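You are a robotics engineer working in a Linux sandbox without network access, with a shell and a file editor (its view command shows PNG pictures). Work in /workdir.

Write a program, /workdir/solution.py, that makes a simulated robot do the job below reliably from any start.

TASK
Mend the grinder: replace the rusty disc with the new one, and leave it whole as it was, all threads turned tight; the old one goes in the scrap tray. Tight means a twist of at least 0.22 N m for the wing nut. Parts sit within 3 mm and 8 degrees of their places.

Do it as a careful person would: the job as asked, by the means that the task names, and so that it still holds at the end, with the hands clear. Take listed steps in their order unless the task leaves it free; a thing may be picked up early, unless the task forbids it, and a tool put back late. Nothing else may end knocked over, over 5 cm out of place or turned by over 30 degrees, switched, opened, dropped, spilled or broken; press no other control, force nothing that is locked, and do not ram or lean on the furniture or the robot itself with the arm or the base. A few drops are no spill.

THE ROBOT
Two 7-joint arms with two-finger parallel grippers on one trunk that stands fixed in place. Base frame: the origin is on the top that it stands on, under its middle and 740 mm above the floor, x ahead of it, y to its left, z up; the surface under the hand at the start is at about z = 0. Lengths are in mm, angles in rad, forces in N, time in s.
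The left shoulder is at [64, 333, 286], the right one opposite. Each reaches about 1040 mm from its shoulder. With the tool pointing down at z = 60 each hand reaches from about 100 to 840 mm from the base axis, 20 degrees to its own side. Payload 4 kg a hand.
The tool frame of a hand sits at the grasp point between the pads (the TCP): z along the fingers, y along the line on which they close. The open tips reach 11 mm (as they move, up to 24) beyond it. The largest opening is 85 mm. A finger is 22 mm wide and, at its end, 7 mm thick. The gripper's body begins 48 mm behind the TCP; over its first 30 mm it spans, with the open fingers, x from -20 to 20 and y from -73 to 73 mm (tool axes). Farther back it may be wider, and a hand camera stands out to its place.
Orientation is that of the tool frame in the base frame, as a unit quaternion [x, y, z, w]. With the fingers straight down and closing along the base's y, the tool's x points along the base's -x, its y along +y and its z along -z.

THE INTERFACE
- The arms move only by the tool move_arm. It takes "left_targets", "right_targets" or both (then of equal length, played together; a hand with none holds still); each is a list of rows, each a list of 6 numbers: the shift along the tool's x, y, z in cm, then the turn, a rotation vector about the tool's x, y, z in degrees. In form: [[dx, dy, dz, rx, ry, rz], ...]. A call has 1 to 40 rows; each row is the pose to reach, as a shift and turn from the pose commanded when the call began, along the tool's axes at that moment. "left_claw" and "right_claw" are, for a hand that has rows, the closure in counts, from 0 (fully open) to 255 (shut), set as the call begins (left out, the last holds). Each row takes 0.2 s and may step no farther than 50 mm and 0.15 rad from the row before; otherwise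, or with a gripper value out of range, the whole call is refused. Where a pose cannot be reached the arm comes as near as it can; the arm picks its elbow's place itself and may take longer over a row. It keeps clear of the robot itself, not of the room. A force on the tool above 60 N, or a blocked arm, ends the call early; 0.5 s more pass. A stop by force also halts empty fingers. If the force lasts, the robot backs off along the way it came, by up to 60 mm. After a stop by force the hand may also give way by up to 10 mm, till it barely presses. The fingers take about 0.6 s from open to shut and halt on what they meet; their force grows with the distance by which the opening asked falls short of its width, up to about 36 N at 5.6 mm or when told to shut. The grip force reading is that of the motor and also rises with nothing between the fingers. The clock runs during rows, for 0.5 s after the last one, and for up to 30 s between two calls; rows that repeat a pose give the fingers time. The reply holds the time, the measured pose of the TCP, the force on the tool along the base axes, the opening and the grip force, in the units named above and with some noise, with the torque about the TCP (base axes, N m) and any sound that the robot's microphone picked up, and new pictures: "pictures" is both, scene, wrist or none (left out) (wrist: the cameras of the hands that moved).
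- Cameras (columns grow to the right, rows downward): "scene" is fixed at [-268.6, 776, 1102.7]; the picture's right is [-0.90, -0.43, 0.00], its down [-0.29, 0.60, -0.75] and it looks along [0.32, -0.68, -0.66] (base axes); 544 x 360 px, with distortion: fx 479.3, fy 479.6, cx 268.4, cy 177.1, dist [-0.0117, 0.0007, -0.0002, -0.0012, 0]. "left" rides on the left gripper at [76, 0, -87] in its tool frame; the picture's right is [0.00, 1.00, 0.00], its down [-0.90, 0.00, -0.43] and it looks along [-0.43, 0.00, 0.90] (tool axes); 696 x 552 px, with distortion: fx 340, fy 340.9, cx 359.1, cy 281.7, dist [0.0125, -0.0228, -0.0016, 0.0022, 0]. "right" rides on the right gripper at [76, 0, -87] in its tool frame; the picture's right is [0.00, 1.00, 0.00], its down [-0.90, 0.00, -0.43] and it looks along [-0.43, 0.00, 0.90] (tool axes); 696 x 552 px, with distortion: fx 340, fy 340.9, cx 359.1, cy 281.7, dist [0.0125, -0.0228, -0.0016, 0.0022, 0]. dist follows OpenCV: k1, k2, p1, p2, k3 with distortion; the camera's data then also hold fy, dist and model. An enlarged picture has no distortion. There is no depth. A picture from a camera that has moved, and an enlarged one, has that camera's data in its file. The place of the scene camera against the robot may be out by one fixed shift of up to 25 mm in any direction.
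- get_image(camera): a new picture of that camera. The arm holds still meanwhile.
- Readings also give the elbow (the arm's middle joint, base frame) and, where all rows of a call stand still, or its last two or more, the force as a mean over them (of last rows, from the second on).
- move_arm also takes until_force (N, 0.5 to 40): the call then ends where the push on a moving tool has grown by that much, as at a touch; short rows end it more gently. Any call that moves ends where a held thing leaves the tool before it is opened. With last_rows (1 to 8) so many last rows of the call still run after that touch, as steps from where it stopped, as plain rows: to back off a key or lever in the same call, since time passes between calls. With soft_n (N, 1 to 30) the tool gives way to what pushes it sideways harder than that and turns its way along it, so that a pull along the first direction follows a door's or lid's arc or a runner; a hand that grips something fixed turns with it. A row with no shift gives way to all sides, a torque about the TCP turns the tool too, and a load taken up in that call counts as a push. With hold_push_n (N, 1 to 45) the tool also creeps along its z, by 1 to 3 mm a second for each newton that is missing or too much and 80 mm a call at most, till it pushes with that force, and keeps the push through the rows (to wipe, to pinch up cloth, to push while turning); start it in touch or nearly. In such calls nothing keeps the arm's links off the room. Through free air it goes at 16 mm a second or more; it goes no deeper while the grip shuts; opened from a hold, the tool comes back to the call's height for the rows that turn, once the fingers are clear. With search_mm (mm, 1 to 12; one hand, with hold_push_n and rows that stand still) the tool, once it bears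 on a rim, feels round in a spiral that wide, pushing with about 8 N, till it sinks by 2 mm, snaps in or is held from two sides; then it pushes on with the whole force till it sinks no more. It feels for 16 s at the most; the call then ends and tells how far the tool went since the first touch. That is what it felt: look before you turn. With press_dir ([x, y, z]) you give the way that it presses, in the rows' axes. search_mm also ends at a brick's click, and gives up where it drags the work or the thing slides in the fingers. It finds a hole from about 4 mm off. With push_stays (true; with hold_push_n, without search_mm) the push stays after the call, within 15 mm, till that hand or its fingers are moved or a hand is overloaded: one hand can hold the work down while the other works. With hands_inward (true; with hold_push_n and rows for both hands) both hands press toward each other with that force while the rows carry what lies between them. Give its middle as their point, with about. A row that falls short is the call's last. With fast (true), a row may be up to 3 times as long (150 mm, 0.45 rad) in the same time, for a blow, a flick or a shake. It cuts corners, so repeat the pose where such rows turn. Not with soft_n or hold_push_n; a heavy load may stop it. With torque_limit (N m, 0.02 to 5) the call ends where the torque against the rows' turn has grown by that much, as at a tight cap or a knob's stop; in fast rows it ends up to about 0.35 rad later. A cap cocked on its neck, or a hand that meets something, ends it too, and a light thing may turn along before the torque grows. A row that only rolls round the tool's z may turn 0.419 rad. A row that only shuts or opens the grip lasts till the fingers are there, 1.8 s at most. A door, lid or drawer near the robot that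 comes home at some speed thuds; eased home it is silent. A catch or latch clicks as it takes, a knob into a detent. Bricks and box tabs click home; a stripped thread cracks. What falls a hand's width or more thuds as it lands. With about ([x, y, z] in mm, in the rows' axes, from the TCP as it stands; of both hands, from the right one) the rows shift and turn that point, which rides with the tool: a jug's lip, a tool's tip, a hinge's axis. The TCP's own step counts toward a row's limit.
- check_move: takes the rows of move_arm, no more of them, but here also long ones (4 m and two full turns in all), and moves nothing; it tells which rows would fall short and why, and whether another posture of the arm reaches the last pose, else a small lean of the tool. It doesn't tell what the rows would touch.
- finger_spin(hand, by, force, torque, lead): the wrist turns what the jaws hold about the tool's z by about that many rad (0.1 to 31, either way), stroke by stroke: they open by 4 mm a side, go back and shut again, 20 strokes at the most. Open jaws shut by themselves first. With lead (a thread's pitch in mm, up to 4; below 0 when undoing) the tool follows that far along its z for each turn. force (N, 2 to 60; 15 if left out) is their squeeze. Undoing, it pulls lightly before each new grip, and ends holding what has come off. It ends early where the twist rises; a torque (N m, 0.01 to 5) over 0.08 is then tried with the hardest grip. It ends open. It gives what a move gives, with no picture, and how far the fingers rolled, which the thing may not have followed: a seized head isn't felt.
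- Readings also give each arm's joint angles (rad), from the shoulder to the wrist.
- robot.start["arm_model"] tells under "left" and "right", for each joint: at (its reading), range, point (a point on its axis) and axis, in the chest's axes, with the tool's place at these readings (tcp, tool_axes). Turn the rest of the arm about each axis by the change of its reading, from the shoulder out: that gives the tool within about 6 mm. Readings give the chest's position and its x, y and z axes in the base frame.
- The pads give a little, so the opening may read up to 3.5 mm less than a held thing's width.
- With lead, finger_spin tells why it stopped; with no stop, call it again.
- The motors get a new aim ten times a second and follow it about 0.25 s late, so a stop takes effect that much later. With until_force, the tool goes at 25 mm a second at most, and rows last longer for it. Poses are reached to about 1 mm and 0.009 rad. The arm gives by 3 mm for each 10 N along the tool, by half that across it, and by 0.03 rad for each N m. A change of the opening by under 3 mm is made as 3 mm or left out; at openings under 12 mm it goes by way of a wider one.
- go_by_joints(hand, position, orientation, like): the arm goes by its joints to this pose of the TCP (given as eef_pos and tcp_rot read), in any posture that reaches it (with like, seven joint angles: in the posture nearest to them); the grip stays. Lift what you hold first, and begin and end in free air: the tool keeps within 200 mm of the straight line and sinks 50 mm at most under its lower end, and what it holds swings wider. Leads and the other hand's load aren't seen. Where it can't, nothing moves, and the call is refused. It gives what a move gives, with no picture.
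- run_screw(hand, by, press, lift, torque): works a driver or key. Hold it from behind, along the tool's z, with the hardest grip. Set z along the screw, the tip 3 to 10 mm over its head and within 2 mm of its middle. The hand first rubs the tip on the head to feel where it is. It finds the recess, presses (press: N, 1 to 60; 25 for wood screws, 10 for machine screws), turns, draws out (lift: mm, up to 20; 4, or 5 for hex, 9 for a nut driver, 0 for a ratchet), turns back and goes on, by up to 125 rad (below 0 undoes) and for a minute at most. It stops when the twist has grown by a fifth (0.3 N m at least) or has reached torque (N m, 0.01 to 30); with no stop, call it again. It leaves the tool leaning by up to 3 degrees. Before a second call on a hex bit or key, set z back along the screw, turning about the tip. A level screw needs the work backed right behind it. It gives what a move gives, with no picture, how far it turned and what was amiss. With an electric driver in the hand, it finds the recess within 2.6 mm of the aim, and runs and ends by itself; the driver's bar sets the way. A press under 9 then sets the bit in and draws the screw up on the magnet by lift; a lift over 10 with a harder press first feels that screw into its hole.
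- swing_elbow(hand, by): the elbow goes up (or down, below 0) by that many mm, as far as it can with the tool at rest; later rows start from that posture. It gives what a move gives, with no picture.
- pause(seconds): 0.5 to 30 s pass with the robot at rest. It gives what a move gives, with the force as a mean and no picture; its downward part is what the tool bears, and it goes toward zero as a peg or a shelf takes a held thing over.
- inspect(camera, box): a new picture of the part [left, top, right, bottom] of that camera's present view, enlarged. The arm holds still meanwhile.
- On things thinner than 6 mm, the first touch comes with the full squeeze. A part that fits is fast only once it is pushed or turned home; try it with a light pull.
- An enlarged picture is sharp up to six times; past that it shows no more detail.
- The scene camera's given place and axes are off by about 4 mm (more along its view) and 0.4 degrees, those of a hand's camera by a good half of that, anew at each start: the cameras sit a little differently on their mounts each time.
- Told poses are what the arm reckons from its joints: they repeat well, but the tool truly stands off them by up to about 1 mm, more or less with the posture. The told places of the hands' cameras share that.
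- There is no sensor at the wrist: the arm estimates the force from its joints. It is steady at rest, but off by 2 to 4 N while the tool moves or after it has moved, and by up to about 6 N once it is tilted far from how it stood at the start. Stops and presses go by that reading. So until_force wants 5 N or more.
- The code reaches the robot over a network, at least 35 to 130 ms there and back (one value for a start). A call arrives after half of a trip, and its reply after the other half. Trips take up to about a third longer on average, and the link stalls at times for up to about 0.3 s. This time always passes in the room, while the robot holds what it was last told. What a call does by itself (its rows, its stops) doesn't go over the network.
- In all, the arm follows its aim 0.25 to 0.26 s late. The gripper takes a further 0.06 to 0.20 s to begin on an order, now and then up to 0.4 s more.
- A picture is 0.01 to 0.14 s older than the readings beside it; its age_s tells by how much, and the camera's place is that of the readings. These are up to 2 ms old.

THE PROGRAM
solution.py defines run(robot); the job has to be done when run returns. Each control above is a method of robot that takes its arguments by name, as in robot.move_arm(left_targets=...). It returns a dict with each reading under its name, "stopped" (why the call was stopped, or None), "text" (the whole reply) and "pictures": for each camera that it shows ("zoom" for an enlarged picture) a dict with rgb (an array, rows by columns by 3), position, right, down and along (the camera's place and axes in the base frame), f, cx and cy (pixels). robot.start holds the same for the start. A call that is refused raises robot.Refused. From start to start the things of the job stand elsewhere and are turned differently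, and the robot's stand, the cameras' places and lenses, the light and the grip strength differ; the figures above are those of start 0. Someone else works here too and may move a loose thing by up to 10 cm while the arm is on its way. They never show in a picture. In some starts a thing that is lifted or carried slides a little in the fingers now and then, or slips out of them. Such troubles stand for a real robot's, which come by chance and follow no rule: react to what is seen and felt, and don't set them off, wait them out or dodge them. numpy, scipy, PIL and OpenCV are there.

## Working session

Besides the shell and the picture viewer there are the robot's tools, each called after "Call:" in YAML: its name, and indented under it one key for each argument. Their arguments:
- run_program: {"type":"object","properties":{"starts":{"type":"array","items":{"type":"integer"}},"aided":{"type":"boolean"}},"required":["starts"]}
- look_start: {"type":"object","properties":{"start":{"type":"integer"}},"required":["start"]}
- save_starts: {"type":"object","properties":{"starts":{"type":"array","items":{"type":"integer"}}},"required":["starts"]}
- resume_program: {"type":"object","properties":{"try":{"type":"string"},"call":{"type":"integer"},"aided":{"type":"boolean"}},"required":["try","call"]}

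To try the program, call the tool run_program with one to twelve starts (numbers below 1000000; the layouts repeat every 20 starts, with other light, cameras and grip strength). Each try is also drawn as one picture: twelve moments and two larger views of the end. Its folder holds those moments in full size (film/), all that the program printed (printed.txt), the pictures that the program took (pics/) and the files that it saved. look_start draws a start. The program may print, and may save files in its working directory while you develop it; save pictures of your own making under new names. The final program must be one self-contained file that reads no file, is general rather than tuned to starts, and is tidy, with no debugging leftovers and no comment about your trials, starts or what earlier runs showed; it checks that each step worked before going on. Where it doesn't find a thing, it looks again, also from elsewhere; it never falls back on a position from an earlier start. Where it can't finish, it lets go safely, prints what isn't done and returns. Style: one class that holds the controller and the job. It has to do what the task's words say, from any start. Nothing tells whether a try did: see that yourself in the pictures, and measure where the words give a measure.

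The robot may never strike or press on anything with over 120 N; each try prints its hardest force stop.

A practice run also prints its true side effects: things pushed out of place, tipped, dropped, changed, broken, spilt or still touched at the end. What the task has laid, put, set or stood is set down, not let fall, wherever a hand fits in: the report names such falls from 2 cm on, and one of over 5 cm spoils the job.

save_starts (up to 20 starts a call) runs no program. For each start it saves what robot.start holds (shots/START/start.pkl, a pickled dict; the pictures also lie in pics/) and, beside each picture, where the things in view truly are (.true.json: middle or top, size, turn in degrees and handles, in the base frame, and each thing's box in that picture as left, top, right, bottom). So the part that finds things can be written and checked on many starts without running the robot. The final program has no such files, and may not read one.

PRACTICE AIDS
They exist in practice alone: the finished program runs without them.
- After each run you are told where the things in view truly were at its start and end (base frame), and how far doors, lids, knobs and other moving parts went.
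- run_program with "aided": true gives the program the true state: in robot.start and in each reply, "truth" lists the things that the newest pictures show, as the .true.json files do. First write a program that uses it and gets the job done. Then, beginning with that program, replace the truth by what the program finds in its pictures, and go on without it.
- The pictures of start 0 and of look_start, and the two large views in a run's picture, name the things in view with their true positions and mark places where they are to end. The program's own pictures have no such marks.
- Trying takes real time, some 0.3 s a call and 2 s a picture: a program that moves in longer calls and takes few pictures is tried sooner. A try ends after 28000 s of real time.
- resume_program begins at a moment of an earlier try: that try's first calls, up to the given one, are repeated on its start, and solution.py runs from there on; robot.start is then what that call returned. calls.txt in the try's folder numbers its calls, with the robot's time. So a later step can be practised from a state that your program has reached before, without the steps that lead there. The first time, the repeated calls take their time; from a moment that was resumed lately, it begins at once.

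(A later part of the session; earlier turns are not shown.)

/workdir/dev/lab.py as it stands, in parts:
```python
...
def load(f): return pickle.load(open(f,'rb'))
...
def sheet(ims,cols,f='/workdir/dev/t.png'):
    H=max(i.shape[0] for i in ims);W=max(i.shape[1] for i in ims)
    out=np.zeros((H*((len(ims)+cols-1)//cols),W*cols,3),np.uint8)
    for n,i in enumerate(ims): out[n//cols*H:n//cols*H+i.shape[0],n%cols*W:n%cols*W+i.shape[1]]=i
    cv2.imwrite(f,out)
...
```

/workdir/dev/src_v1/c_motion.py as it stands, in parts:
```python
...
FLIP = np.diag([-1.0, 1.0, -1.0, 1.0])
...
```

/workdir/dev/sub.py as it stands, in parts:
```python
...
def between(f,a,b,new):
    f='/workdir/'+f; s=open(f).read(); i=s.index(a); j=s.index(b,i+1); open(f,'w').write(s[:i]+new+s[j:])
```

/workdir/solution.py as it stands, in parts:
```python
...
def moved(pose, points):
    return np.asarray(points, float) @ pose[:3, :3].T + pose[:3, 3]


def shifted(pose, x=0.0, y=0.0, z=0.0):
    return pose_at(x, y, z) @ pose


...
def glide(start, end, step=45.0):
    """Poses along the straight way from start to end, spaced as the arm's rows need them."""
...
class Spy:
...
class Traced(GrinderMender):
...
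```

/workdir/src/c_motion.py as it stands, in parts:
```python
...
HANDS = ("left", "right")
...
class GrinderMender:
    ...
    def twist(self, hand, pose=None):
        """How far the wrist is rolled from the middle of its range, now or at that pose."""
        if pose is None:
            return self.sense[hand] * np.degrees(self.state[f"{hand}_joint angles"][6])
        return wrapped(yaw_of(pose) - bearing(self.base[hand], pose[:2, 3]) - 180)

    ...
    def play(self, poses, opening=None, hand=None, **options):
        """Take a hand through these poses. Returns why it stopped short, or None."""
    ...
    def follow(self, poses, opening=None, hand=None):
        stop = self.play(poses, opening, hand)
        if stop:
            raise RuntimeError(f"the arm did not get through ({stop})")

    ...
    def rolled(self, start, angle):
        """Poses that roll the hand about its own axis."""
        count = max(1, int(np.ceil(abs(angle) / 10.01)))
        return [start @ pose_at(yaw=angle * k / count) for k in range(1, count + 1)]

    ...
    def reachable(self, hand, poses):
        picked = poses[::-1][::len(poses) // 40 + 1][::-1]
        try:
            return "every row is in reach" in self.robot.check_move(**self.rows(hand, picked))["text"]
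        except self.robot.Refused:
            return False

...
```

```bash
cd /workdir && cat dev/build.sh dev/trace.py dev/lab.py dev/dr.py dev/drops.py dev/show.sh dev/sub.py; ls runs
```

```text
#!/bin/bash
# build.sh [final]
cd /workdir
cat src/*.py > solution.py
if [ "$1" != final ]; then
cat >> solution.py <<X

SAVE = ${SAVE:-False}
TRACED = "survey search sight sight_grinder sight_nut check_grasp take pick approach lay_aside set_down release bring_over_seat slide_on mount_part seated sink retrieve withdraw eye_on come_to_nut unscrew start_nut fasten tighten scrap let_go remove_nut remove_bridge stand_up recover find_lost".split()
X
cat dev/trace.py >> solution.py
fi
python3 -c "import ast;ast.parse(open('solution.py').read())" && wc -l solution.py


# ======================= development trace (not part of the final program) =======================
import pickle, time, traceback, os
np.set_printoptions(precision=1, suppress=True, linewidth=250)
LOG = open("log.txt", "w")
def six(T):
    e = Rotation.from_matrix(T[:3, :3]).as_euler("xyz", degrees=True)
    return "(%.1f %.1f %.1f | r%.1f p%.1f y%.1f)" % (*T[:3, 3], *e)
def log(*a):
    print(*a, file=LOG, flush=True)

class Spy:
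    def __init__(s, robot):
        s.r = robot; s.start = robot.start; s.Refused = robot.Refused; s.n = 0; s.truth = {}; s.clock = 0
    def __getattr__(s, name):
        f = getattr(s.r, name)
        def call(**k):
            s.n += 1
            try:
                r = f(**k)
            except s.Refused as e:
                log("   REFUSED", name, e); raise
            s.clock = r.get("clock", s.clock)
            if r.get("pictures") and r.get("truth") is not None:
                s.truth = r["truth"]
            if name == "check_move":
                if "every row is in reach" not in r["text"]:
                    log(f"   #{s.n} check", list(k)[0], len(list(k.values())[0]), r["text"][:260].replace("\n", " "))
            elif name in ("get_image", "inspect"):
                s.pic = list(r["pictures"].values())[0]
            else:
                h = "left" if "left_targets" in k or k.get("hand") == "left" else "right"
                extra = [l for l in r["text"].split("\n") if not l.startswith(("left_", "right_", "clock", "chest")) and "joints allow" not in l]
                T = pose_at(*r[h + "_eef_pos"]); T[:3, :3] = Rotation.from_quat(r[h + "_tcp_rot"]).as_matrix()
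                opts = {a: b for a, b in k.items() if not a.endswith("targets")}
                log(f"   #{s.n} t{r['clock']} {h[0]} {len(k.get(h + '_targets', []))} {opts or ''} {six(T @ FLIP)} F{r[h + '_wrist_force']} Tz{r[h + '_torque'][2]} o{r[h + '_opening']} j7 {r[h + '_joint angles'][6]:.2f} el{np.round(r[h + '_elbow']).astype(int).tolist()}", " / ".join(extra)[:330])
            return r
        return call

class Traced(GrinderMender):
    count = 0
    def dump(self, tag, view, things):
        im = np.clip(view["rgb"][..., ::-1], 0, 255).astype(np.uint8).copy()
        for i, (sh, po) in enumerate(things):
            idx = self.outline(view, sh, po, [t for j, t in enumerate(things) if j != i])
            for q in self.project(view, moved(po, sh["points"][idx]))[0]:
                cv2.circle(im, (int(q[0] * 16), int(q[1] * 16)), 14, [(0, 255, 0), (255, 0, 255), (0, 255, 255)][i % 3], -1, cv2.LINE_AA, 4)
        cv2.imwrite(f"v{self.robot.n:04d}_{tag}.jpg", im, [cv2.IMWRITE_JPEG_QUALITY, 80])
    def make_view(self, picture, hand=None):
        view = super().make_view(picture, hand)
        pickle.dump((picture, hand, self.state and {k: v for k, v in self.state.items() if k not in ("pictures", "arm_model")}, self.mount, self.correction), open(f"p{self.robot.n:04d}.pkl", "wb")) if SAVE else None
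        self.view = view
        return view
    def support(self, views, shape, pose, others=(), slack=0.35):
        value = super().support(views, shape, pose, others, slack)
        if slack == 0.5:
            self.count += 1
            log(f"      #{self.robot.n} support {value:.2f} at {six(pose)}")
            self.dump(str(self.count), views[0], [(shape, pose)])
        return value
    def spot(self, view, part, *a, **k):
        q, p = super().spot(view, part, *a, **k)[:2]
        log(f"      #{self.robot.n} spot {part['name']} {q:.2f}", six(p) if p is not None else None)
        return q, p
    def truth_line(self):
        return "; ".join(f"{t['name']} {t['centre']} y{t['yaw']} t{t['tilt']} {t['foot_top_z']}" for t in self.robot.truth if "centre" in t)

def wrap(name):
    def method(self, *a, **k):
        log(f"{name} t{self.robot.clock} #{self.robot.n}", *[x["name"] if isinstance(x, dict) and "name" in x else six(x) if isinstance(x, np.ndarray) and x.shape == (4, 4) else "" for x in a])
        try:
            r = getattr(GrinderMender, name)(self, *a, **k)
        except RuntimeError as e:
            log(f"!! {name}: {e}"); raise
        except (KeyError, IndexError):
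            log("!! BUG", traceback.format_exc()); print("BUG"); raise
        if name.startswith(("sight", "survey", "seated", "search")) and self.robot.truth:
            log("      truth", self.truth_line())
        if name == "survey":
            log("      found", [(t["name"], six(t["pose"])) for t in (self.grinder, self.new, self.tray)])
            log("      mounts", {h: six(m) for h, m in self.mount.items()})
            pickle.dump((self.clutter, self.margins, self.covered), open("map.pkl", "wb"))
        if name == "check_grasp":
            log("      held at", r, six(self.held_pose()), "grasp", six(self.held["grasp"]))
        if name == "approach":
            log("      hold", six(r[0]), r[1]["width"], r[1]["straight"])
        return r
    setattr(Traced, name, method)
for name in TRACED:
    if hasattr(GrinderMender, name): wrap(name)

def run(robot):
    t = time.time()
    m = Traced(Spy(robot))
    try:
        m.run()
    except Exception:
        log(traceback.format_exc()); print(traceback.format_exc()[-700:])
    print("t", m.robot.clock, "calls", m.robot.n, "real", round(time.time() - t))
import pickle,glob,json,sys,time,os
src=''.join(open(f).read() for f in sorted(glob.glob('/workdir/src/*.py')))
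exec(src)
np.set_printoptions(precision=2,suppress=True,linewidth=200)
def load(f): return pickle.load(open(f,'rb'))
class Fake:
    def __init__(s,d): s.start=d
    def get_image(s,camera): return {'pictures':{camera:s.start['pictures'][camera]}}
def mender(start):
    m=GrinderMender(Fake(load(f'/workdir/shots/{start}/start.pkl')))
    for h in HANDS: m.calibrate(h)
    return m
def truth(start):
    T={}
    for c in ('scene','left','right'):
        for t in json.load(open(f'/workdir/shots/{start}/pics/000_{c}.true.json'))['things']:
            if 'centre' in t: T[t['name']]=t
            else: T.setdefault(t['name'],dict(t,centre=t['top']))
    return T
def draw(v,view,things,k=1.0,gain=1.0):
    im=np.clip(view['rgb'][...,::-1]*gain,0,255).astype(np.uint8); im=cv2.resize(im,None,fx=k,fy=k,interpolation=cv2.INTER_CUBIC)
    for i,(sh,po) in enumerate(things):
        idx=v.outline(view,sh,po,[t for j,t in enumerate(things) if j!=i])
        px,_=v.project(view,moved(po,sh['points'][idx]))
        for q in (px+0.5)*k-0.5: cv2.circle(im,(int(q[0]*16),int(q[1]*16)),16,[(0,255,0),(255,0,255),(0,255,255),(255,255,0),(0,0,255)][i%5],-1,cv2.LINE_AA,4)
    return im
def sheet(ims,cols,f='/workdir/dev/t.png'):
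    H=max(i.shape[0] for i in ims);W=max(i.shape[1] for i in ims)
    out=np.zeros((H*((len(ims)+cols-1)//cols),W*cols,3),np.uint8)
    for n,i in enumerate(ims): out[n//cols*H:n//cols*H+i.shape[0],n%cols*W:n%cols*W+i.shape[1]]=i
    cv2.imwrite(f,out)
def six(T): return np.r_[T[:3,3],np.degrees(Rotation.from_matrix(T[:3,:3]).as_rotvec())]
def replay(run,n,start=None):
    """mender + view for saved picture n of a run"""
    picture,hand,state,mount,corr=load(f'/workdir/runs/{run}/p{n:04d}.pkl')
    m=GrinderMender(Fake(load('/workdir/shots/0/start.pkl')))
    m.state=state; m.mount=mount; m.correction=corr; m.hand=hand
    m.margins=np.full(CELLS,200.)
    v=m.make_view(picture,hand)
    return m,v
def classes(v):
    c=v['colours']; out=np.zeros(v['rgb'].shape,np.uint8)
    for k,col in (('wood',(60,140,60)),('metal',(220,220,220)),('rust',(0,160,255)),('red',(0,0,255))): out[c[k]]=col
    out[~v['clear']]//=3
    return out
from lab import *
def recs():
    for f in sorted(glob.glob('/workdir/runs/015_*/drops.pkl')):
        for i,r in enumerate(load(f)): yield f.split('/')[-2][-2:]+'.%d'%i, r
if __name__=='__main__':
    m=mender(0); ims=[]
    want=[('48',0),('51',1),('40',0),('45',1),('48',1),('48',4),('49',4),('53',2),('45',3),('53',3),('46',0),('52',2)]
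    R=dict(recs())
    for s,i in want:
        r=R[f'{s}.{i}']
        best=None
        for t in r['truth']:
            if len(r['truth'])>1 and (t['tilt']<1 and abs(t['centre'][2]-152)<1 and abs(abs(moved(np.linalg.inv(r['G']),t['centre'])[0])-72)<3): continue
            if any(p[0] is not None and p[2] and n!=r['part'] and 'nut' in n for n,p in r['state'].items()) and r['part'].endswith('nut'):
                prev=R[f'{s}.{i-1}']['truth']
                if any(np.allclose(t['centre'],q['centre'],atol=2) for q in prev): continue
            for v in r['views']:
                px,d=m.project(v,np.array(t['centre'],float))
                H,W=v['rgb'].shape[:2]
                c=min(px[0],W-px[0],px[1],H-px[1])
                hid=m.hidden(v['camera'][:3,3],np.array([t['centre']],float),[(m.frame,r['G']),(m.stand,r['G'])])[0]
                if best is None or c-300*hid>best[0]: best=(c-300*hid,v,px,d,t)
        _,v,px,d,t=best
        rad={'nut':35,'bridge':100,'disc':70}[r['part'].split()[-1]]*v['matrix'][0,0]/d
        M=np.array([[160/rad,0,160-px[0]*160/rad],[0,160/rad,160-px[1]*160/rad]])
        im=cv2.warpAffine(v['rgb'][...,::-1].copy(),M,(320,320),flags=cv2.INTER_CUBIC)
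        cv2.putText(im,f"{s}.{i} t{t['tilt']} {t['foot_top_z']}",(3,14),0,0.45,(0,255,0),1); ims.append(im)
    sheet(ims,4); print(v['rgb'].shape, t)


# ---- experiment: let parts go over the grinder and photograph how they lie
def run(robot):
    m = Traced(Spy(robot))
    rng = np.random.default_rng(int(abs(robot.start["left_eef_pos"][0] * 1000 + robot.start["right_eef_pos"][1] * 77)) % 100000)
    m.survey()
    G = m.grinder["pose"]
    records = []
    def shots(part):
        views = []
        for place in moved(G, ring(110, 270, sides=4) @ pose_at(yaw=45)[:3, :3].T):
            pose = pose_at(*place, bearing(place, G[:3, 3]))
            if m.stand_at(place[:2], lambda hand: [(abs(yaw), pose @ pose_at(yaw=yaw)) for yaw in (0, -25, 25)]):
                v = m.close_up(moved(G, turned([(135, 60), (135, 170)])))
                views.append({**v, "rgb": v["rgb"].astype(np.uint8), "truth": m.robot.truth})
        return views
    def drop(part):
        seat = m.seat_of(part)
        if part["kind"] == "nut":
            r, a = rng.uniform(22, 50), rng.uniform(0, 2 * np.pi)
            place, z, turn = moved(G, [r * np.cos(a), r * np.sin(a), 0])[:2], 182.0, rng.uniform(-50, 50)
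            if abs(r * np.cos(a)) > 40: z = 165.0
        else:
            a = rng.uniform(0, 2 * np.pi); r = rng.uniform(4, 16 if part["kind"] == "bridge" else 35)
            place, z, turn = seat[:2, 3] + r * np.array([np.cos(a), np.sin(a)]), rng.uniform(156, 168), rng.normal(0, 7)
        goal = m.holding_at(pose_at(*place, z, yaw_of(m.held_pose()) + turn))
        m.travel(goal)
        at = m.held_pose()
        m.lose()
        m.play([m.aim[m.hand]] * 5, m.opening() + 8)
        m.withdraw()
        views = shots(part)
        seen = {}
        for v in views:
            for t in v["truth"]:
                if "centre" in t and t["name"].split()[-1] == part["kind"] and (part["kind"] != "disc" or t["name"] == part["name"]):
                    seen[tuple(np.round(np.array(t["centre"]) / 5))] = t
        if not seen:
            m.look("scene"); m.look()
            seen = {i: t for i, t in enumerate(m.robot.truth) if "centre" in t and t["name"].split()[-1] == part["kind"]}
        info = [(np.round(moved(np.linalg.inv(G), t["centre"])).astype(int).tolist(), round(t["tilt"])) for t in seen.values()]
        print(part["name"], "from", np.round(moved(np.linalg.inv(G), at[:3, 3])).astype(int).tolist(), "->", info)
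        records.append({"part": part["name"], "views": views, "at": at, "G": m.grinder["pose"], "truth": list(seen.values()),
                        "state": {p["name"]: (p["pose"], p["mounted"], p["lost"]) for p in m.parts}, "tray": m.tray["pose"]})
        pickle.dump(records, open("drops.pkl", "wb"))
        return info
    try:
        for nut in m.nuts:
            m.unscrew(nut); m.check_grasp()
            info = drop(nut)
            if any(abs(c[0] - nut["seat"][0, 3]) < 3 and abs(c[1]) < 3 and c[2] > 150 for c, t in info):
                nut["lost"], nut["mounted"], nut["pose"] = False, True, shifted(m.seat_of(nut), z=7.5)
                m.unscrew(nut); drop(nut)
        for part in (m.bridge, m.rusty):
            if part is m.bridge and rng.random() < 0.5:
                m.remove_bridge(part); continue
            for again in range(3):
                m.pick(part, m.seat_of(part))
                info = drop(part)
                if not any(np.abs(np.array(c) - [0, 0, 153 if part is m.bridge else 114]).max() < 2.5 for c, t in info):
                    break
                part["lost"], part["mounted"], part["pose"] = False, True, m.seat_of(part)
            if part is m.bridge and any(c[2] > 100 for c, t in info):
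                break
            if part is m.rusty and any(c[2] > 100 for c, t in info):
                return
        if m.rusty["mounted"]: return
        m.pick(m.new, m.seat_of(m.new))
        drop(m.new)
    except Exception as e:
        log(traceback.format_exc()); print("ended:", repr(e)[:100])
#!/bin/bash
# show.sh RUN PATTERN [before] [after] [width]: compact log excerpt
grep -v "^      truth" /workdir/runs/$1/log.txt | sed -E 's/ F\[([^]]*)\]/ F\1/; s/ el\[[^]]*\]//; s/\{.(left|right)_claw.: ([0-9]+)\}/c\2/; s/ j7 \S+//' | grep -m${6:-1} -B${3:-10} -A${4:-5} -- "$2" | cut -c1-${5:-190}
def sub(f,a,b,n=1):
    f='/workdir/'+f; s=open(f).read(); assert s.count(a)>=1,(f,a); assert n!=1 or s.count(a)==1,('many',f,a); open(f,'w').write(s.replace(a,b))
def between(f,a,b,new):
    f='/workdir/'+f; s=open(f).read(); i=s.index(a); j=s.index(b,i+1); open(f,'w').write(s[:i]+new+s[j:])
002_start1
003_start1
004_start1
004_start5
005_start1
006_start0
006_start1
006_start14
006_start18
006_start2
006_start3
006_start4
006_start5
006_start6
006_start7
006_start8
006_start9
008_start1
008_start10
009_start10
010_start10
011_start1
011_start10
011_start3
011_start8
012_start20
012_start22
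012_start24
012_start25
012_start26
012_start27
012_start29
012_start31
012_start32
012_start34
012_start36
012_start38
013_start10
014_start22
014_start25
014_start27
014_start29
015_start40
015_start41
015_start42
015_start43
015_start44
015_start45
015_start46
015_start48
015_start49
015_start51
015_start52
015_start53
016_start43
017_start43
018_start47
018_start50
018_start54
018_start55
018_start56
018_start57
018_start58
018_start59
018_start60
018_start63
018_start64
018_start65
```

```bash
cd /workdir && grep -v "^      truth" runs/018_start54/log.txt | sed -E 's/ F\[([^]]*)\]//' | grep -B32 -A12 -m1 "#97 " | cut -c1-330
```

```text
   #61 t147.1 l 1  (310.4 228.6 173.4 | r-0.1 p-0.1 y-111.6) Tz0.04 o16.8 j7 -1.60 el[108, 324, 704] 
   #62 t152.7 l 23 {'left_claw': 90} (309.9 227.7 173.1 | r0.1 p-0.1 y67.7) Tz0.05 o54.8 j7 1.44 el[118, 346, 702] 
   #63 t153.9 l 1 {'left_claw': 255} (310.2 227.8 173.2 | r0.0 p0.0 y67.8) Tz-0.03 o16.8 j7 1.44 el[118, 346, 702] 
   #64 t158.1 l 18  (310.3 228.7 173.9 | r0.1 p0.1 y-111.8) Tz-0.04 o16.8 j7 -1.61 el[107, 325, 704] 
   #65 t159.1 l 2  (310.3 228.6 174.0 | r0.1 p0.1 y-111.8) Tz-0.02 o16.8 j7 -1.61 el[107, 325, 704] 
   #66 t159.9 l 1  (310.3 228.6 173.9 | r-0.0 p0.2 y-111.8) Tz-0.02 o16.8 j7 -1.61 el[108, 325, 704] 
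   #67 t166.0 l 23 {'left_claw': 90} (310.0 228.2 173.5 | r0.1 p-0.1 y67.8) Tz0.12 o54.8 j7 1.46 el[117, 342, 703] 
   #68 t167.2 l 1 {'left_claw': 255} (310.2 228.2 173.6 | r0.0 p0.0 y67.8) Tz0.24 o16.8 j7 1.46 el[116, 342, 703] 
   #69 t171.4 l 18  (310.2 228.3 174.2 | r-0.1 p0.1 y-111.8) Tz0.06 o16.8 j7 -1.60 el[108, 323, 704] 
   #70 t172.4 l 2  (310.2 228.3 174.3 | r-0.1 p0.1 y-111.8) Tz0.1 o16.8 j7 -1.60 el[107, 323, 704] 
   #71 t173.3 l 1  (310.2 228.2 174.2 | r-0.1 p0.2 y-111.8) Tz0.07 o16.8 j7 -1.61 el[107, 323, 704] 
   #72 t178.9 l 23 {'left_claw': 90} (309.9 227.9 173.9 | r-0.2 p-0.0 y68.0) Tz0.03 o54.8 j7 1.47 el[113, 340, 703] 
   #73 t180.1 l 1 {'left_claw': 255} (310.1 227.8 173.8 | r-0.2 p-0.0 y68.1) Tz0.05 o16.8 j7 1.46 el[113, 339, 703] 
   #74 t184.4 l 18  (310.3 228.4 174.0 | r-0.1 p-0.1 y-111.8) Tz0.15 o16.8 j7 -1.59 el[107, 323, 704] 
   #75 t185.4 l 2  (309.7 227.4 177.7 | r0.0 p-0.2 y-112.0) Tz0.01 o16.8 j7 -1.59 el[103, 323, 704] 
   #76 t187.2 l 5  (309.9 228.0 203.1 | r0.0 p-0.2 y-112.0) Tz0.1 o16.8 j7 -1.58 el[83, 329, 706] 
check_grasp t187.2 #76
      #77 support 0.96 at (1.2 0.1 -26.1 | r0.2 p-0.5 y-2.1)
      held at True (309.5 226.8 177.0 | r0.2 p-0.7 y-114.1) grasp (1.2 0.1 -26.1 | r0.2 p-0.5 y-2.1)
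   #78 t189.4 l 7  (340.9 315.9 208.2 | r-0.1 p0.4 y-135.6) Tz0.31 o16.8 j7 -0.83 el[88, 333, 706] 
   #79 t191.2 l 5 {'left_claw': 181} (341.0 316.0 208.2 | r-0.0 p0.5 y-135.6) Tz0.3 o24.9 j7 -0.83 el[88, 333, 706] 
withdraw t191.2 #79
   #80 t192.2 l 1 {'left_claw': 138} (341.0 316.0 208.1 | r-0.0 p0.5 y-135.6) Tz0.3 o38.9 j7 -0.83 el[88, 333, 706] 
   #81 t197.6 l 24 {'until_force': 22} (340.5 316.1 268.0 | r-0.0 p0.5 y-135.6) Tz0.07 o38.9 j7 -0.83 el[53, 336, 707] 
   #83 t200.9 l 13 {'left_claw': 0} (387.9 222.6 270.1 | r-0.1 p-0.1 y135.2) Tz0.1 o85.3 j7 0.44 el[118, 325, 703] 
   #86 t204.6 l 13 {'left_claw': 0} (386.9 378.4 269.7 | r0.1 p-0.0 y-134.6) Tz0.09 o85.3 j7 -0.62 el[102, 336, 704] 
   #89 t208.0 l 13 {'left_claw': 0} (231.7 377.6 269.8 | r0.0 p-0.1 y-44.7) Tz0.11 o85.3 j7 -2.11 el[-56, 311, 690] 
   #91 check left_targets 36 left hand would fall short: row 24, 25, 26, 27, 28, 29, 30 (row 24: joint 6, 7 at its end (1 is at the shoulder); short by 1.0 mm and 0.646 rad; another posture of the arm reaches the last pose)
   #92 check left_targets 33 left hand would fall short: row 24, 25, 26, 27, 28, 29, 30, 31 (row 24: joint 6, 7 at its end (1 is at the shoulder); short by 2.0 mm and 0.733 rad; another posture of the arm reaches the last pose)
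   #93 check left_targets 39 left hand would fall short: row 24, 25, 26, 27, 28, 29 (row 24: the arm would meet the other arm; short by 0.0 mm and 0.628 rad; another posture of the arm reaches the last pose)
   #95 t212.3 l 15  (-23.5 639.2 479.8 | r0.1 p-0.0 y45.8) Tz0.18 o85.3 j7 -2.06 el[64, 348, 706] 
   #96 check right_targets 29 right hand would fall short: row 24, 25, 26, 27, 28, 29 (row 24: joint 6, 7 at its end (1 is at the shoulder); short by 2.0 mm and 0.698 rad; another posture of the arm reaches the last pose)
   #97 check right_targets 32 right hand would fall short: row 23, 24, 25, 26, 27, 28, 29, 30 (row 23: the arm would meet the robot's body; short by 1.0 mm and 0.873 rad; another posture of the arm reaches the last pose)
   #98 check right_targets 35 right hand would fall short: row 23, 24, 25, 26, 27, 28, 29 (row 23: the arm would meet the robot's body; short by 1.0 mm and 0.82 rad; another posture of the arm reaches the last pose)
unscrew t212.3 #98 second wing nut
come_to_nut t212.3 #98 second wing nut
   #99 check left_targets 35 left hand would fall short: row 12, 13, 14, 15, 16, 17, 18, 19, 26, 27, 28, 29, 30, 31 (row 12: joint 6, 7 at its end (1 is at the shoulder); short by 6.0 mm and 1.047 rad; another posture of the arm reaches the last pose)
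   #100 check left_targets 34 left hand would fall short: row 13, 14, 15, 16, 17, 18, 19, 20, 23, 24, 25, 26, 27, 28, 29 (row 13: joint 6, 7 at its end (1 is at the shoulder); short by 6.0 mm and 1.082 rad; another posture of the arm reaches the last pose)
   #101 check left_targets 37 left hand would fall short: row 12, 13, 14, 15, 16, 17, 18, 19, 29, 30, 31, 32, 33, 34, 35 (row 12: joint 6, 7 at its end (1 is at the shoulder); short by 5.0 mm and 1.047 rad; another posture of the arm reaches the last pose)
   #102 check left_targets 32 left hand would fall short: row 12, 13, 14, 15, 16, 17, 18, 19, 20, 21, 22, 23, 24, 25, 26 (row 12: joint 6, 7 at its end (1 is at the shoulder); short by 8.0 mm and 1.274 rad; another posture of the arm reaches the last pose)
   #103 check left_targets 30 left hand would fall short: row 12, 13, 14, 15, 16, 17, 18, 19, 22, 23, 24, 25, 26, 27, 28 (row 12: joint 6, 7 at its end (1 is at the shoulder); short by 6.0 mm and 1.169 rad; another posture of the arm reaches the last pose)
   #104 check left_targets 28 left hand would fall short: row 12, 13, 14, 15, 16, 17, 18, 19, 20, 21, 22, 23, 24 (row 12: joint 6, 7 at its end (1 is at the shoulder); short by 8.0 mm and 1.449 rad; another posture of the arm reaches the last pose)
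   #105 check left_targets 38 left hand would fall short: row 12, 13, 14, 15, 16, 17, 31, 32, 33, 34, 35, 36, 37 (row 12: joint 6, 7 at its end (1 is at the shoulder); short by 4.0 mm and 0.89 rad; another posture of the arm reaches the last pose)
   #106 check left_targets 33 left hand would fall short: row 12, 13, 14, 15, 16, 17, 18, 19, 27, 28, 29, 30, 31, 32, 33 (row 12: joint 6, 7 at its end (1 is at the shoulder); short by 5.0 mm and 1.1 rad; another posture of the arm reaches the last pose)
   #107 check left_targets 26 left hand would fall short: row 13, 14, 15, 16, 17, 18, 19, 20 (row 13: joint 6, 7 at its end (1 is at the shoulder); short by 8.0 mm and 1.536 rad; another posture of the arm reaches the last pose)
```

```bash
cd /workdir && grep -v "^      truth" runs/018_start63/log.txt | sed -E 's/ F\[([^]]*)\]//' | grep -B22 -A6 -m1 "other arm" | cut -c1-300; grep found runs/018_start63/log.txt
```

```text
   #62 t151.1 l 1  (309.4 224.6 173.3 | r0.1 p0.1 y-112.4) Tz0.27 o16.8 j7 -1.63 el[110, 327, 704] 
   #63 t157.1 l 23 {'left_claw': 90} (308.2 224.1 173.2 | r-0.2 p0.1 y67.2) Tz-0.04 o54.7 j7 1.42 el[119, 348, 702] 
   #64 t158.4 l 1 {'left_claw': 255} (309.0 224.0 173.0 | r-0.1 p0.1 y67.2) Tz-0.04 o16.8 j7 1.42 el[120, 348, 702] 
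   #65 t162.5 l 18  (309.3 224.9 173.7 | r0.1 p0.3 y-112.3) Tz-0.04 o16.8 j7 -1.62 el[109, 325, 704] 
   #66 t163.5 l 2  (309.3 224.9 173.7 | r0.1 p0.2 y-112.3) Tz-0.02 o16.8 j7 -1.62 el[108, 325, 704] 
   #67 t164.2 l 1  (309.3 224.9 173.7 | r0.1 p0.2 y-112.3) Tz-0.05 o16.8 j7 -1.62 el[108, 325, 704] 
   #68 t169.8 l 23 {'left_claw': 90} (308.8 224.5 173.9 | r0.1 p-0.1 y67.3) Tz0.15 o54.7 j7 1.42 el[120, 348, 702] 
   #69 t171.1 l 1 {'left_claw': 255} (309.1 224.5 174.0 | r0.0 p0.0 y67.3) Tz0.13 o16.8 j7 1.42 el[120, 348, 702] 
   #70 t175.2 l 18  (309.0 224.7 174.5 | r0.1 p0.1 y-112.4) Tz-0.05 o16.8 j7 -1.62 el[108, 326, 704] 
   #71 t176.2 l 2  (308.7 224.5 177.1 | r0.1 p0.1 y-112.8) Tz-0.01 o16.8 j7 -1.61 el[105, 326, 704] 
   #72 t177.7 l 5  (308.7 224.7 202.6 | r0.1 p0.1 y-112.8) Tz0.02 o16.8 j7 -1.59 el[84, 331, 706] 
check_grasp t177.7 #72
      #73 support 0.96 at (0.9 0.1 -26.5 | r-0.0 p-0.6 y-0.6)
      held at True (308.5 223.9 176.1 | r0.0 p-0.5 y-113.5) grasp (0.9 0.1 -26.5 | r-0.0 p-0.6 y-0.6)
   #74 t179.4 l 5  (347.1 234.8 191.4 | r-0.1 p0.5 y-124.1) Tz0.2 o16.8 j7 -1.35 el[123, 325, 702] 
   #75 t181.1 l 5 {'left_claw': 181} (346.9 234.9 191.3 | r-0.0 p0.4 y-124.1) Tz0.21 o24.8 j7 -1.35 el[123, 325, 702] 
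withdraw t181.1 #75
   #76 t182.2 l 1 {'left_claw': 139} (346.9 234.9 191.3 | r-0.0 p0.4 y-124.1) Tz0.2 o38.7 j7 -1.35 el[123, 325, 702] 
   #77 t187.6 l 24 {'until_force': 22} (346.4 234.0 251.5 | r-0.1 p0.5 y-124.1) Tz-0.11 o38.7 j7 -1.32 el[85, 332, 706] 
   #79 t192.4 l 21 {'left_claw': 0} (374.4 178.9 263.8 | r5.6 p3.6 y95.3) Tz2.12 o85.1 j7 1.06 el[148, 334, 697] 
   #82 t195.7 l 13 {'left_claw': 0} (470.2 277.3 270.0 | r-0.0 p-0.1 y-179.8) Tz0.02 o85.1 j7 -0.17 el[182, 334, 689] 
   #85 t199.0 l 13 {'left_claw': 0} (359.3 386.4 269.7 | r-0.1 p-0.2 y-89.8) Tz0.14 o85.1 j7 -1.37 el[77, 337, 706] 
   #87 check left_targets 33 left hand would fall short: row 24 (row 24: the arm would meet the other arm; short by 0.0 mm and 0.105 rad; another posture of the arm reaches the last pose)
   #88 check left_targets 36 left hand would fall short: row 24 (row 24: the arm would meet the other arm; short by 0.0 mm and 0.105 rad; another posture of the arm reaches the last pose)
   #90 t201.8 l 10 {'left_claw': 0} (249.9 275.9 270.1 | r-0.1 p-0.2 y-24.7) Tz0.22 o85.1 j7 -2.89 el[-38, 336, 695] 
unscrew t201.8 #91 second wing nut
come_to_nut t201.8 #91 second wing nut
   #92 check left_targets 31 left hand would fall short: row 12, 13, 14, 15, 16, 17, 18, 19, 20, 21, 22, 23, 24 (row 12: the arm would meet the other arm; short by 2.0 mm and 1.466 rad; another posture of the arm reaches the last pose)
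   #93 check left_targets 30 left hand would fall short: row 12, 13, 14, 15, 16, 17, 18, 19, 20, 21, 22 (row 12: the arm would meet the other arm; short by 3.0 mm and 1.606 rad; another posture of the arm reaches the last pose)
      found [('grinder', '(360.4 276.7 0.0 | r0.0 p0.0 y-134.8)'), ('new disc', '(178.8 196.5 -0.8 | r0.0 p-0.0 y-29.7)'), ('scrap tray', '(531.0 447.5 -0.1 | r0.1 p0.4 y66.2)')]
```

```bash
cd /workdir && grep -v "^      truth" runs/018_start63/log.txt | sed -E 's/ F\[([^]]*)\]/ F\1/' | grep -E "#[0-9]+ t[0-9.]+ r |blocked|#79 " | cut -c1-330 | head -20; python3 -c "
import pickle
d=pickle.load(open('shots/3/start.pkl','rb'))
print({k:v for k,v in d.items() if 'eef' in k or 'elbow' in k})
for h in ('left','right'): print(h, d['arm_model'][h])
print(d['chest position'])"; ls runs/018_start63 | head -50; cat runs/018_start63/printed.txt | head
```

```text
   #12 t8.8 r 8  (371.2 63.2 331.7 | r-0.2 p0.0 y-78.6) F-1.8, 0.3, 1.1 Tz0.13 o85.1 j7 0.97 el[158, -166, 661] 
   #15 t12.1 r 13  (371.1 63.6 332.0 | r-0.1 p-0.1 y155.8) F-0.5, 0.8, -0.8 Tz0.15 o85.1 j7 -1.05 el[120, -126, 649] 
   #79 t192.4 l 21 {'left_claw': 0} (374.4 178.9 263.8 | r5.6 p3.6 y95.3) F30.4, 24.3, -14.8 Tz2.12 o85.1 j7 1.06 el[148, 334, 697] 
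   #166 t385.8 l 13 {'left_claw': 0} (392.0 201.0 268.1 | r-6.9 p2.3 y119.7) F-1.9, -1.7, -1.1 Tz-0.07 o85.1 j7 0.58 el[96, 320, 705] stops so far: 1 / stopped in row 7 (right hand): the arm was blocked (hand on the other arm); the commanded pose is now the measured one
RuntimeError: the arm did not get through (stopped in row 7 (right hand): the arm was blocked (hand on the other arm); the commanded pose is now the measured one)
{'left_eef_pos': [335.2, 428.0, 444.7], 'left_elbow': [41.0, 328.9, 706.1], 'right_eef_pos': [375.9, 5.1, 402.8], 'right_elbow': [163.9, -225.2, 679.9]}
left {'at': [-0.35622, -0.04398, -0.00855, 1.46084, 0.0, 1.72491, -2.79253], 'range': [[-3.05433, 3.05433], [-2.19911, 2.19911], [-3.05433, 3.05433], [0.03491, 2.53073], [-3.05433, 3.05433], [-2.04204, 2.04204], [-3.05433, 3.05433]], 'point': [[60.0, 330.0, -128.3], [58.1, 335.0, 0.0], [47.2, 337.8, 210.2], [40.7, 328.6, 420.4], [236.5, 392.7, 452.4], [335.0, 428.2, 468.6], [335.0, 428.1, 301.2]], 'axis': [[0.0, 0.0, -1.0], [-0.3487, 0.9372, 0.0], [-0.0413, -0.0154, 0.999], [-0.3407, 0.9402, 0.0004], [0.9291, 0.3366, 0.1535], [-0.3407, 0.9402, 0.0004], [-0.0001, 0.0004, -1.0]], 'slides': [False, False, False, False, False, False, False], 'tcp': [335.0, 428.2, 159.1], 'tool_axes': [[-1.0, 0.0014, 0.0001], [0.0014, 1.0, 0.0004], [-0.0001, 0.0004, -1.0]]}
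right {'at': [0.82275, 0.35884, 0.01728, 1.10811, -0.00576, 1.67464, 2.33473], 'range': [[-3.05433, 3.05433], [-2.19911, 2.19911], [-3.05433, 3.05433], [0.03491, 2.53073], [-3.05433, 3.05433], [-2.04204, 2.04204], [-3.05433, 3.05433]], 'point': [[60.0, -330.0, -128.3], [63.9, -333.7, 0.0], [118.9, -283.8, 197.0], [164.5, -225.3, 394.0], [303.3, -71.1, 415.5], [376.0, 5.1, 426.5], [376.0, 5.2, 259.1]], 'axis': [[0.0, 0.0, 1.0], [-0.733, 0.6803, 0.0], [-0.2389, -0.2574, -0.9363], [-0.7218, 0.6921, -0.0061], [-0.6879, -0.7184, -0.1037], [-0.7222, 0.6916, -0.0003], [-0.0002, 0.0002, 1.0]], 'slides': [False, False, False, False, False, False, False], 'tcp': [376.0, 5.2, 117.0], 'tool_axes': [[-1.0, -0.0001, -0.0002], [-0.0001, 1.0, -0.0002], [0.0002, -0.0002, -1.0]]}
[-0.0, 0.0, 285.7]
calls.txt
drops.pkl
film
film.png
log.txt
map.pkl
pics
printed.txt
solution.py
v0019_1.jpg
v0019_2.jpg
v0021_3.jpg
v0021_4.jpg
v0073_5.jpg
v0102_6.jpg
v0102_7.jpg
v0104_8.jpg
v0104_9.jpg
v0156_10.jpg
v0156_11.jpg
v0156_12.jpg
v0156_13.jpg
first wing nut from [40, 20, 165] -> [([-72, 1, 152], 0), ([130, 57, 7], 120)]
ended: RuntimeError('the arm did not get through (stopped in row 7 (right hand): the arm was blocked (hand 
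```

```bash
cd /workdir/dev && cat > e1.py <<'EOF'
from sub import *
between('src/c_motion.py','    def rows(self','    def play(','''    def rows(self, hand, poses):
        """The poses as the arm's rows, whose turns run on past half a turn without a jump."""
        back, rows, last = FLIP @ np.linalg.inv(self.aim[hand]), [], np.zeros(3)
        for pose in poses:
            step = back @ pose @ FLIP
            turn = Rotation.from_matrix(step[:3, :3]).as_rotvec(degrees=True)
            whole = 360 * turn / max(np.linalg.norm(turn), 1e-9)
            last = min((turn, turn - whole), key=lambda way: np.linalg.norm(way - last))
            rows.append([*step[:3, 3] / 10, *last])
        return {f"{hand}_targets": np.array(rows).tolist()}

''')
EOF
python3 e1.py; cd ..; dev/build.sh; cat >> solution.py <<'EOF'

def run(robot):
    m = Traced(Spy(robot))
    for h in HANDS:
        m.hand = h
        s = np.sign(m.twist(h))
        m.follow(m.rolled(m.aim[h], s*150 - m.twist(h)))
        for ang in (-s*290, -s*340):
            poses = m.rolled(m.aim[h], ang)
            print(h, ang, m.robot.check_move(**m.rows(h, poses))["text"][:150])
        m.follow(m.rolled(m.aim[h], -s*290)); print(m.twist(h), m.robot.clock)
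        poses = [shifted(p, x=i, z=-i) for i, p in enumerate(m.rolled(m.aim[h], s*230)[0:]) for p in [p]]
        poses = [q for a, b in zip([m.aim[h]]+poses, poses) for q in glide(a, b)][:40]
        print(m.reachable(h, poses)); m.follow(poses); print(m.twist(h), m.robot.clock)
EOF
cat > dev/dr.py <<'EOF'
from lab import *
def recs():
    for f in sorted(glob.glob('/workdir/runs/*/drops.pkl')):
        for i,r in enumerate(load(f)): yield f.split('/')[-2].split('start')[1]+'.%d'%i, r
if __name__=='__main__':
    R=dict(recs()); print(len(R))
    r=R[sys.argv[1]]
    sheet([cv2.resize(v['rgb'][...,::-1],None,fx=.8,fy=.8,interpolation=cv2.INTER_AREA) for v in r['views']],2)
EOF
cd dev; python3 - <<'EOF'
from dr import *
for k,r in recs():
    G=np.linalg.inv(r['G'])
    print(k,r['part'].split()[0][:3]+r['part'].split()[-1][:3],len(r['views']),[(np.round(moved(G,t['centre'])).astype(int).tolist(),round(t['tilt'])) for t in r['truth']],end=' | ')
EOF
```

```text
1751 solution.py
40.0 firnut 3 [([-73, 0, 152], 0), ([79, 25, 16], 144)] | 40.1 secnut 3 [([-72, 0, 159], 0), ([80, 24, 16], 144)] | 41.0 firnut 4 [([-73, -1, 152], 0), ([274, -219, 7], 120)] | 41.1 secnut 4 [([-108, 85, 7], 120), ([274, -220, 7], 120)] | 41.2 bribri 4 [([-1, -1, 153], 0)] | 41.3 bribri 4 [([137, -48, 12], 90)] | 41.4 rusdis 4 [([35, -269, 14], 180)] | 41.5 newdis 4 [([-110, -117, 14], 180)] | 42.0 firnut 4 [([-73, 0, 152], 0), ([88, -103, 11], 0)] | 42.1 secnut 3 [([-128, -115, 7], 120), ([89, -102, 11], 0)] | 42.2 bribri 3 [([-85, -258, 12], 90)] | 42.3 rusdis 3 [([-148, 226, 14], 0)] | 42.4 newdis 3 [([274, 136, 14], 0)] | 43.0 firnut 4 [([-74, 0, 152], 0), ([70, 0, 159], 0)] | 44.0 firnut 4 [([-71, -1, 152], 0), ([233, -81, 7], 120)] | 44.1 secnut 4 [([-140, -35, 11], 0), ([233, -81, 7], 120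)] | 44.2 bribri 4 [([-26, 244, 12], 90)] | 44.3 rusdis 3 [([257, -191, 14], 180)] | 44.4 newdis 3 [] | 45.0 firnut 3 [([-73, 0, 152], 0), ([71, 0, 159], 0)] | 45.1 firnut 3 [([-72, 0, 152], 0), ([62, 4, 155], 49)] | 45.2 secnut 3 [([-219, 10, 8], 90), ([62, 4, 155], 49)] | 45.3 bribri 3 [([-4, 0, 174], 0)] | 46.0 firnut 4 [([-72, 1, 152], 0), ([39, -40, 23], 0)] | 46.1 secnut 3 [([157, -58, 8], 90), ([39, -40, 23], 0)] | 46.2 bribri 3 [([0, 0, 153], 0)] | 46.3 bribri 3 [([-94, 143, 12], 90)] | 48.0 firnut 4 [([-71, 0, 152], 0), ([100, -66, 8], 90)] | 48.1 secnut 4 [([-48, 1, 152], 0), ([100, -66, 8], 90)] | 48.2 bribri 4 [([1, -1, 153], 0)] | 48.3 bribri 4 [([-1, -1, 153], 0)] | 48.4 bribri 4 [([103, 90, 28], 153)] | 48.5 rusdis 4 [([-1, 0, 114], 0)] | 48.6 rusdis 4 [([15, 203, 14], 0)] | 48.7 newdis 4 [([178, -138, 14], 180)] | 49.0 firnut 4 [([-73, 0, 152], 0), ([140, 65, 11], 0)] | 49.1 secnut 4 [([-56, 84, 11], 0), ([140, 65, 11], 0)] | 49.2 bribri 4 [([1, 0, 153], 0)] | 49.3 bribri 4 [([0, 0, 153], 0)] | 49.4 bribri 4 [([-99, -43, 16], 120)] | 49.5 rusdis 4 [([98, -254, 14], 180)] | 49.6 newdis 4 [([-205, 257, 14], 0)] | 51.0 firnut 4 [([-73, 0, 152], 0), ([150, -135, 11], 0)] | 51.1 secnut 4 [([-58, -132, 8], 90), ([150, -135, 11], 0)] | 51.2 bribri 4 [([96, -121, 12], 90)] | 51.3 rusdis 4 [([0, 1, 114], 0)] | 51.4 rusdis 4 [([-225, 174, 14], 0)] | 51.5 newdis 4 [([-2343, 282, -692], 90), ([-2345, 356, -726], 180)] | 52.0 firnut 4 [([-72, 1, 152], 0), ([61, -87, 11], 0)] | 52.1 secnut 4 [([-71, 0, 159], 0), ([62, -87, 11], 0)] | 52.2 secnut 4 [([-104, 34, 8], 90), ([61, -86, 11], 0)] | 53.0 firnut 4 [([-71, 0, 152], 0), ([286, 107, 7], 120)] | 53.1 secnut 4 [([-94, -191, 7], 120), ([286, 108, 7], 120)] | 53.2 bribri 4 [([104, 68, 14], 116)] | 53.3 rusdis 4 [([84,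 -79, 14], 180)] | 53.4 newdis 4 [] | 47.0 firnut 4 [([-72, 0, 152], 0), ([9, 23, 119], 0)] | 47.1 secnut 3 [([-130, -134, 8], 90), ([9, 24, 119], 0)] | 47.2 bribri 3 [([-111, 86, 31], 9)] | 47.3 rusdis 3 [([-107, 207, 14], 180)] | 47.4 newdis 3 [([25, 119, 48], 59)] | 50.0 firnut 4 [([-72, 1, 152], 0), ([-86, -118, 11], 0)] | 50.1 secnut 4 [([-106, -80, 7], 120), ([-86, -119, 11], 0)] | 50.2 rusdis 4 [([21, 3, 129], 27)] | 54.0 firnut 3 [([-72, 0, 152], 0), ([-13, 19, 115], 120)] | 55.0 firnut 4 [([-72, 0, 152], 0), ([45, -2, 152], 0)] | 55.1 secnut 3 [([141, 171, 8], 90), ([46, -2, 152], 0)] | 55.2 bribri 3 [([-63, -101, 75], 42)] | 56.0 firnut 4 [([-73, 0, 152], 0), ([14, -28, 119], 0)] | 56.1 secnut 4 [([14, 35, 119], 0), ([15, -28, 119], 0)] | 56.2 rusdis 4 [([-23, -6, 129], 27)] | 57.0 firnut 4 [([-72, 1, 152], 0), ([-112, -85, 7], 120)] | 57.1 secnut 4 [([123, 36, 8], 90), ([-112, -85, 7], 120)] | 57.2 rusdis 4 [] | 57.3 newdis 4 [] | 58.0 firnut 4 [([-72, 0, 152], 0), ([-7, 32, 119], 0)] | 59.0 firnut 4 [] | 59.1 secnut 3 [] | 59.2 rusdis 3 [] | 59.3 newdis 3 [] | 60.0 firnut 4 [([-73, 1, 152], 0), ([-45, -9, 152], 0)] | 60.1 secnut 4 [([207, -82, 7], 120), ([-141, -51, 11], 0)] | 60.2 bribri 4 [([7, 3, 174], 0)] | 63.0 firnut 4 [([-74, 1, 152], 0), ([129, 57, 7], 120)] | 64.0 firnut 4 [([-71, 0, 152], 0), ([-16, -37, 119], 0)] | 64.1 secnut 4 [([-48, -5, 152], 0), ([-17, -36, 119], 0)] | 64.2 bribri 3 [([-7, -1, 174], 0)] | 65.0 firnut 3 [([-72, -2, 152], 0), ([-9, -24, 119], 0)] | 65.1 secnut 3 [([29, -8, 152], 0), ([-9, -24, 119], 0)] | 65.2 bribri 3 [([1, 157, 23], 0)] | 65.3 rusdis 3 [([17, 111, 49], 70)] | 65.4 newdis 3 [([-104, 157, 22], 9)] | 
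```

Call:
run_program:
  starts: [54]
  aided: true

```text
start 54: the program ran to its end; ended at 33 s after 12 calls; force stops 0; side effects: none; picture: runs/019_start54/film.png
truly, at the start (base frame, mm): new disc middle [241.0, 119.0, 14.0], turned -53.0 degrees; pressure bridge middle [310.0, 300.0, 153.0], turned -90.0 degrees; wing nut middle [310.0, 372.0, 152.0], turned -90.0 degrees; wing nut middle [310.0, 228.0, 152.0], turned -90.0 degrees; rusty disc middle [310.0, 300.0, 114.0], turned -90.0 degrees; scrap tray top [266.0, 528.0, 4.0], turned -89.0 degrees; leaflet middle [547.0, -92.0, 133.0], turned -76.0 degrees; scrap tray middle [266.0, 528.0, 20.0], turned -89.0 degrees
truly, at the end (base frame, mm): new disc middle [241.0, 119.0, 14.0], turned -53.0 degrees; pressure bridge middle [310.0, 300.0, 153.0], turned -90.0 degrees; wing nut middle [310.0, 372.0, 152.0], turned -90.0 degrees; wing nut middle [310.0, 228.0, 152.0], turned -90.0 degrees; rusty disc middle [310.0, 300.0, 114.0], turned -90.0 degrees; scrap tray top [266.0, 528.0, 4.0], turned -89.0 degrees; leaflet middle [547.0, -92.0, 133.0], turned -76.0 degrees; scrap tray middle [266.0, 528.0, 20.0], turned -89.0 degrees
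left -290.0 every row is in reach
left -340.0 every row is in reach
-136.0774763435705 7.8
True
65.31718864491384 16.5
right -290.0 every row is in reach
right -340.0 every row is in reach
-124.50372888192788 24.1
True
65.89014644004466 32.9
```

```bash
cd /workdir/dev && python3 - <<'EOF'
from dr import *
R=dict(recs())
ims=[]
for k,i in (('55.2',0),('55.2',2),('56.2',1),('47.2',0),('65.3',1),('64.2',0)):
    v=R[k]['views'][i]; im=cv2.resize(v['rgb'][...,::-1],None,fx=.75,fy=.75,interpolation=cv2.INTER_AREA); cv2.putText(im,k,(3,14),0,0.5,(0,255,0),1); ims.append(im)
sheet(ims,3); print(v['matrix'])
EOF
```

```text
[[518.2   0.  348.7]
 [  0.  518.2 166.4]
 [  0.    0.    1. ]]
```

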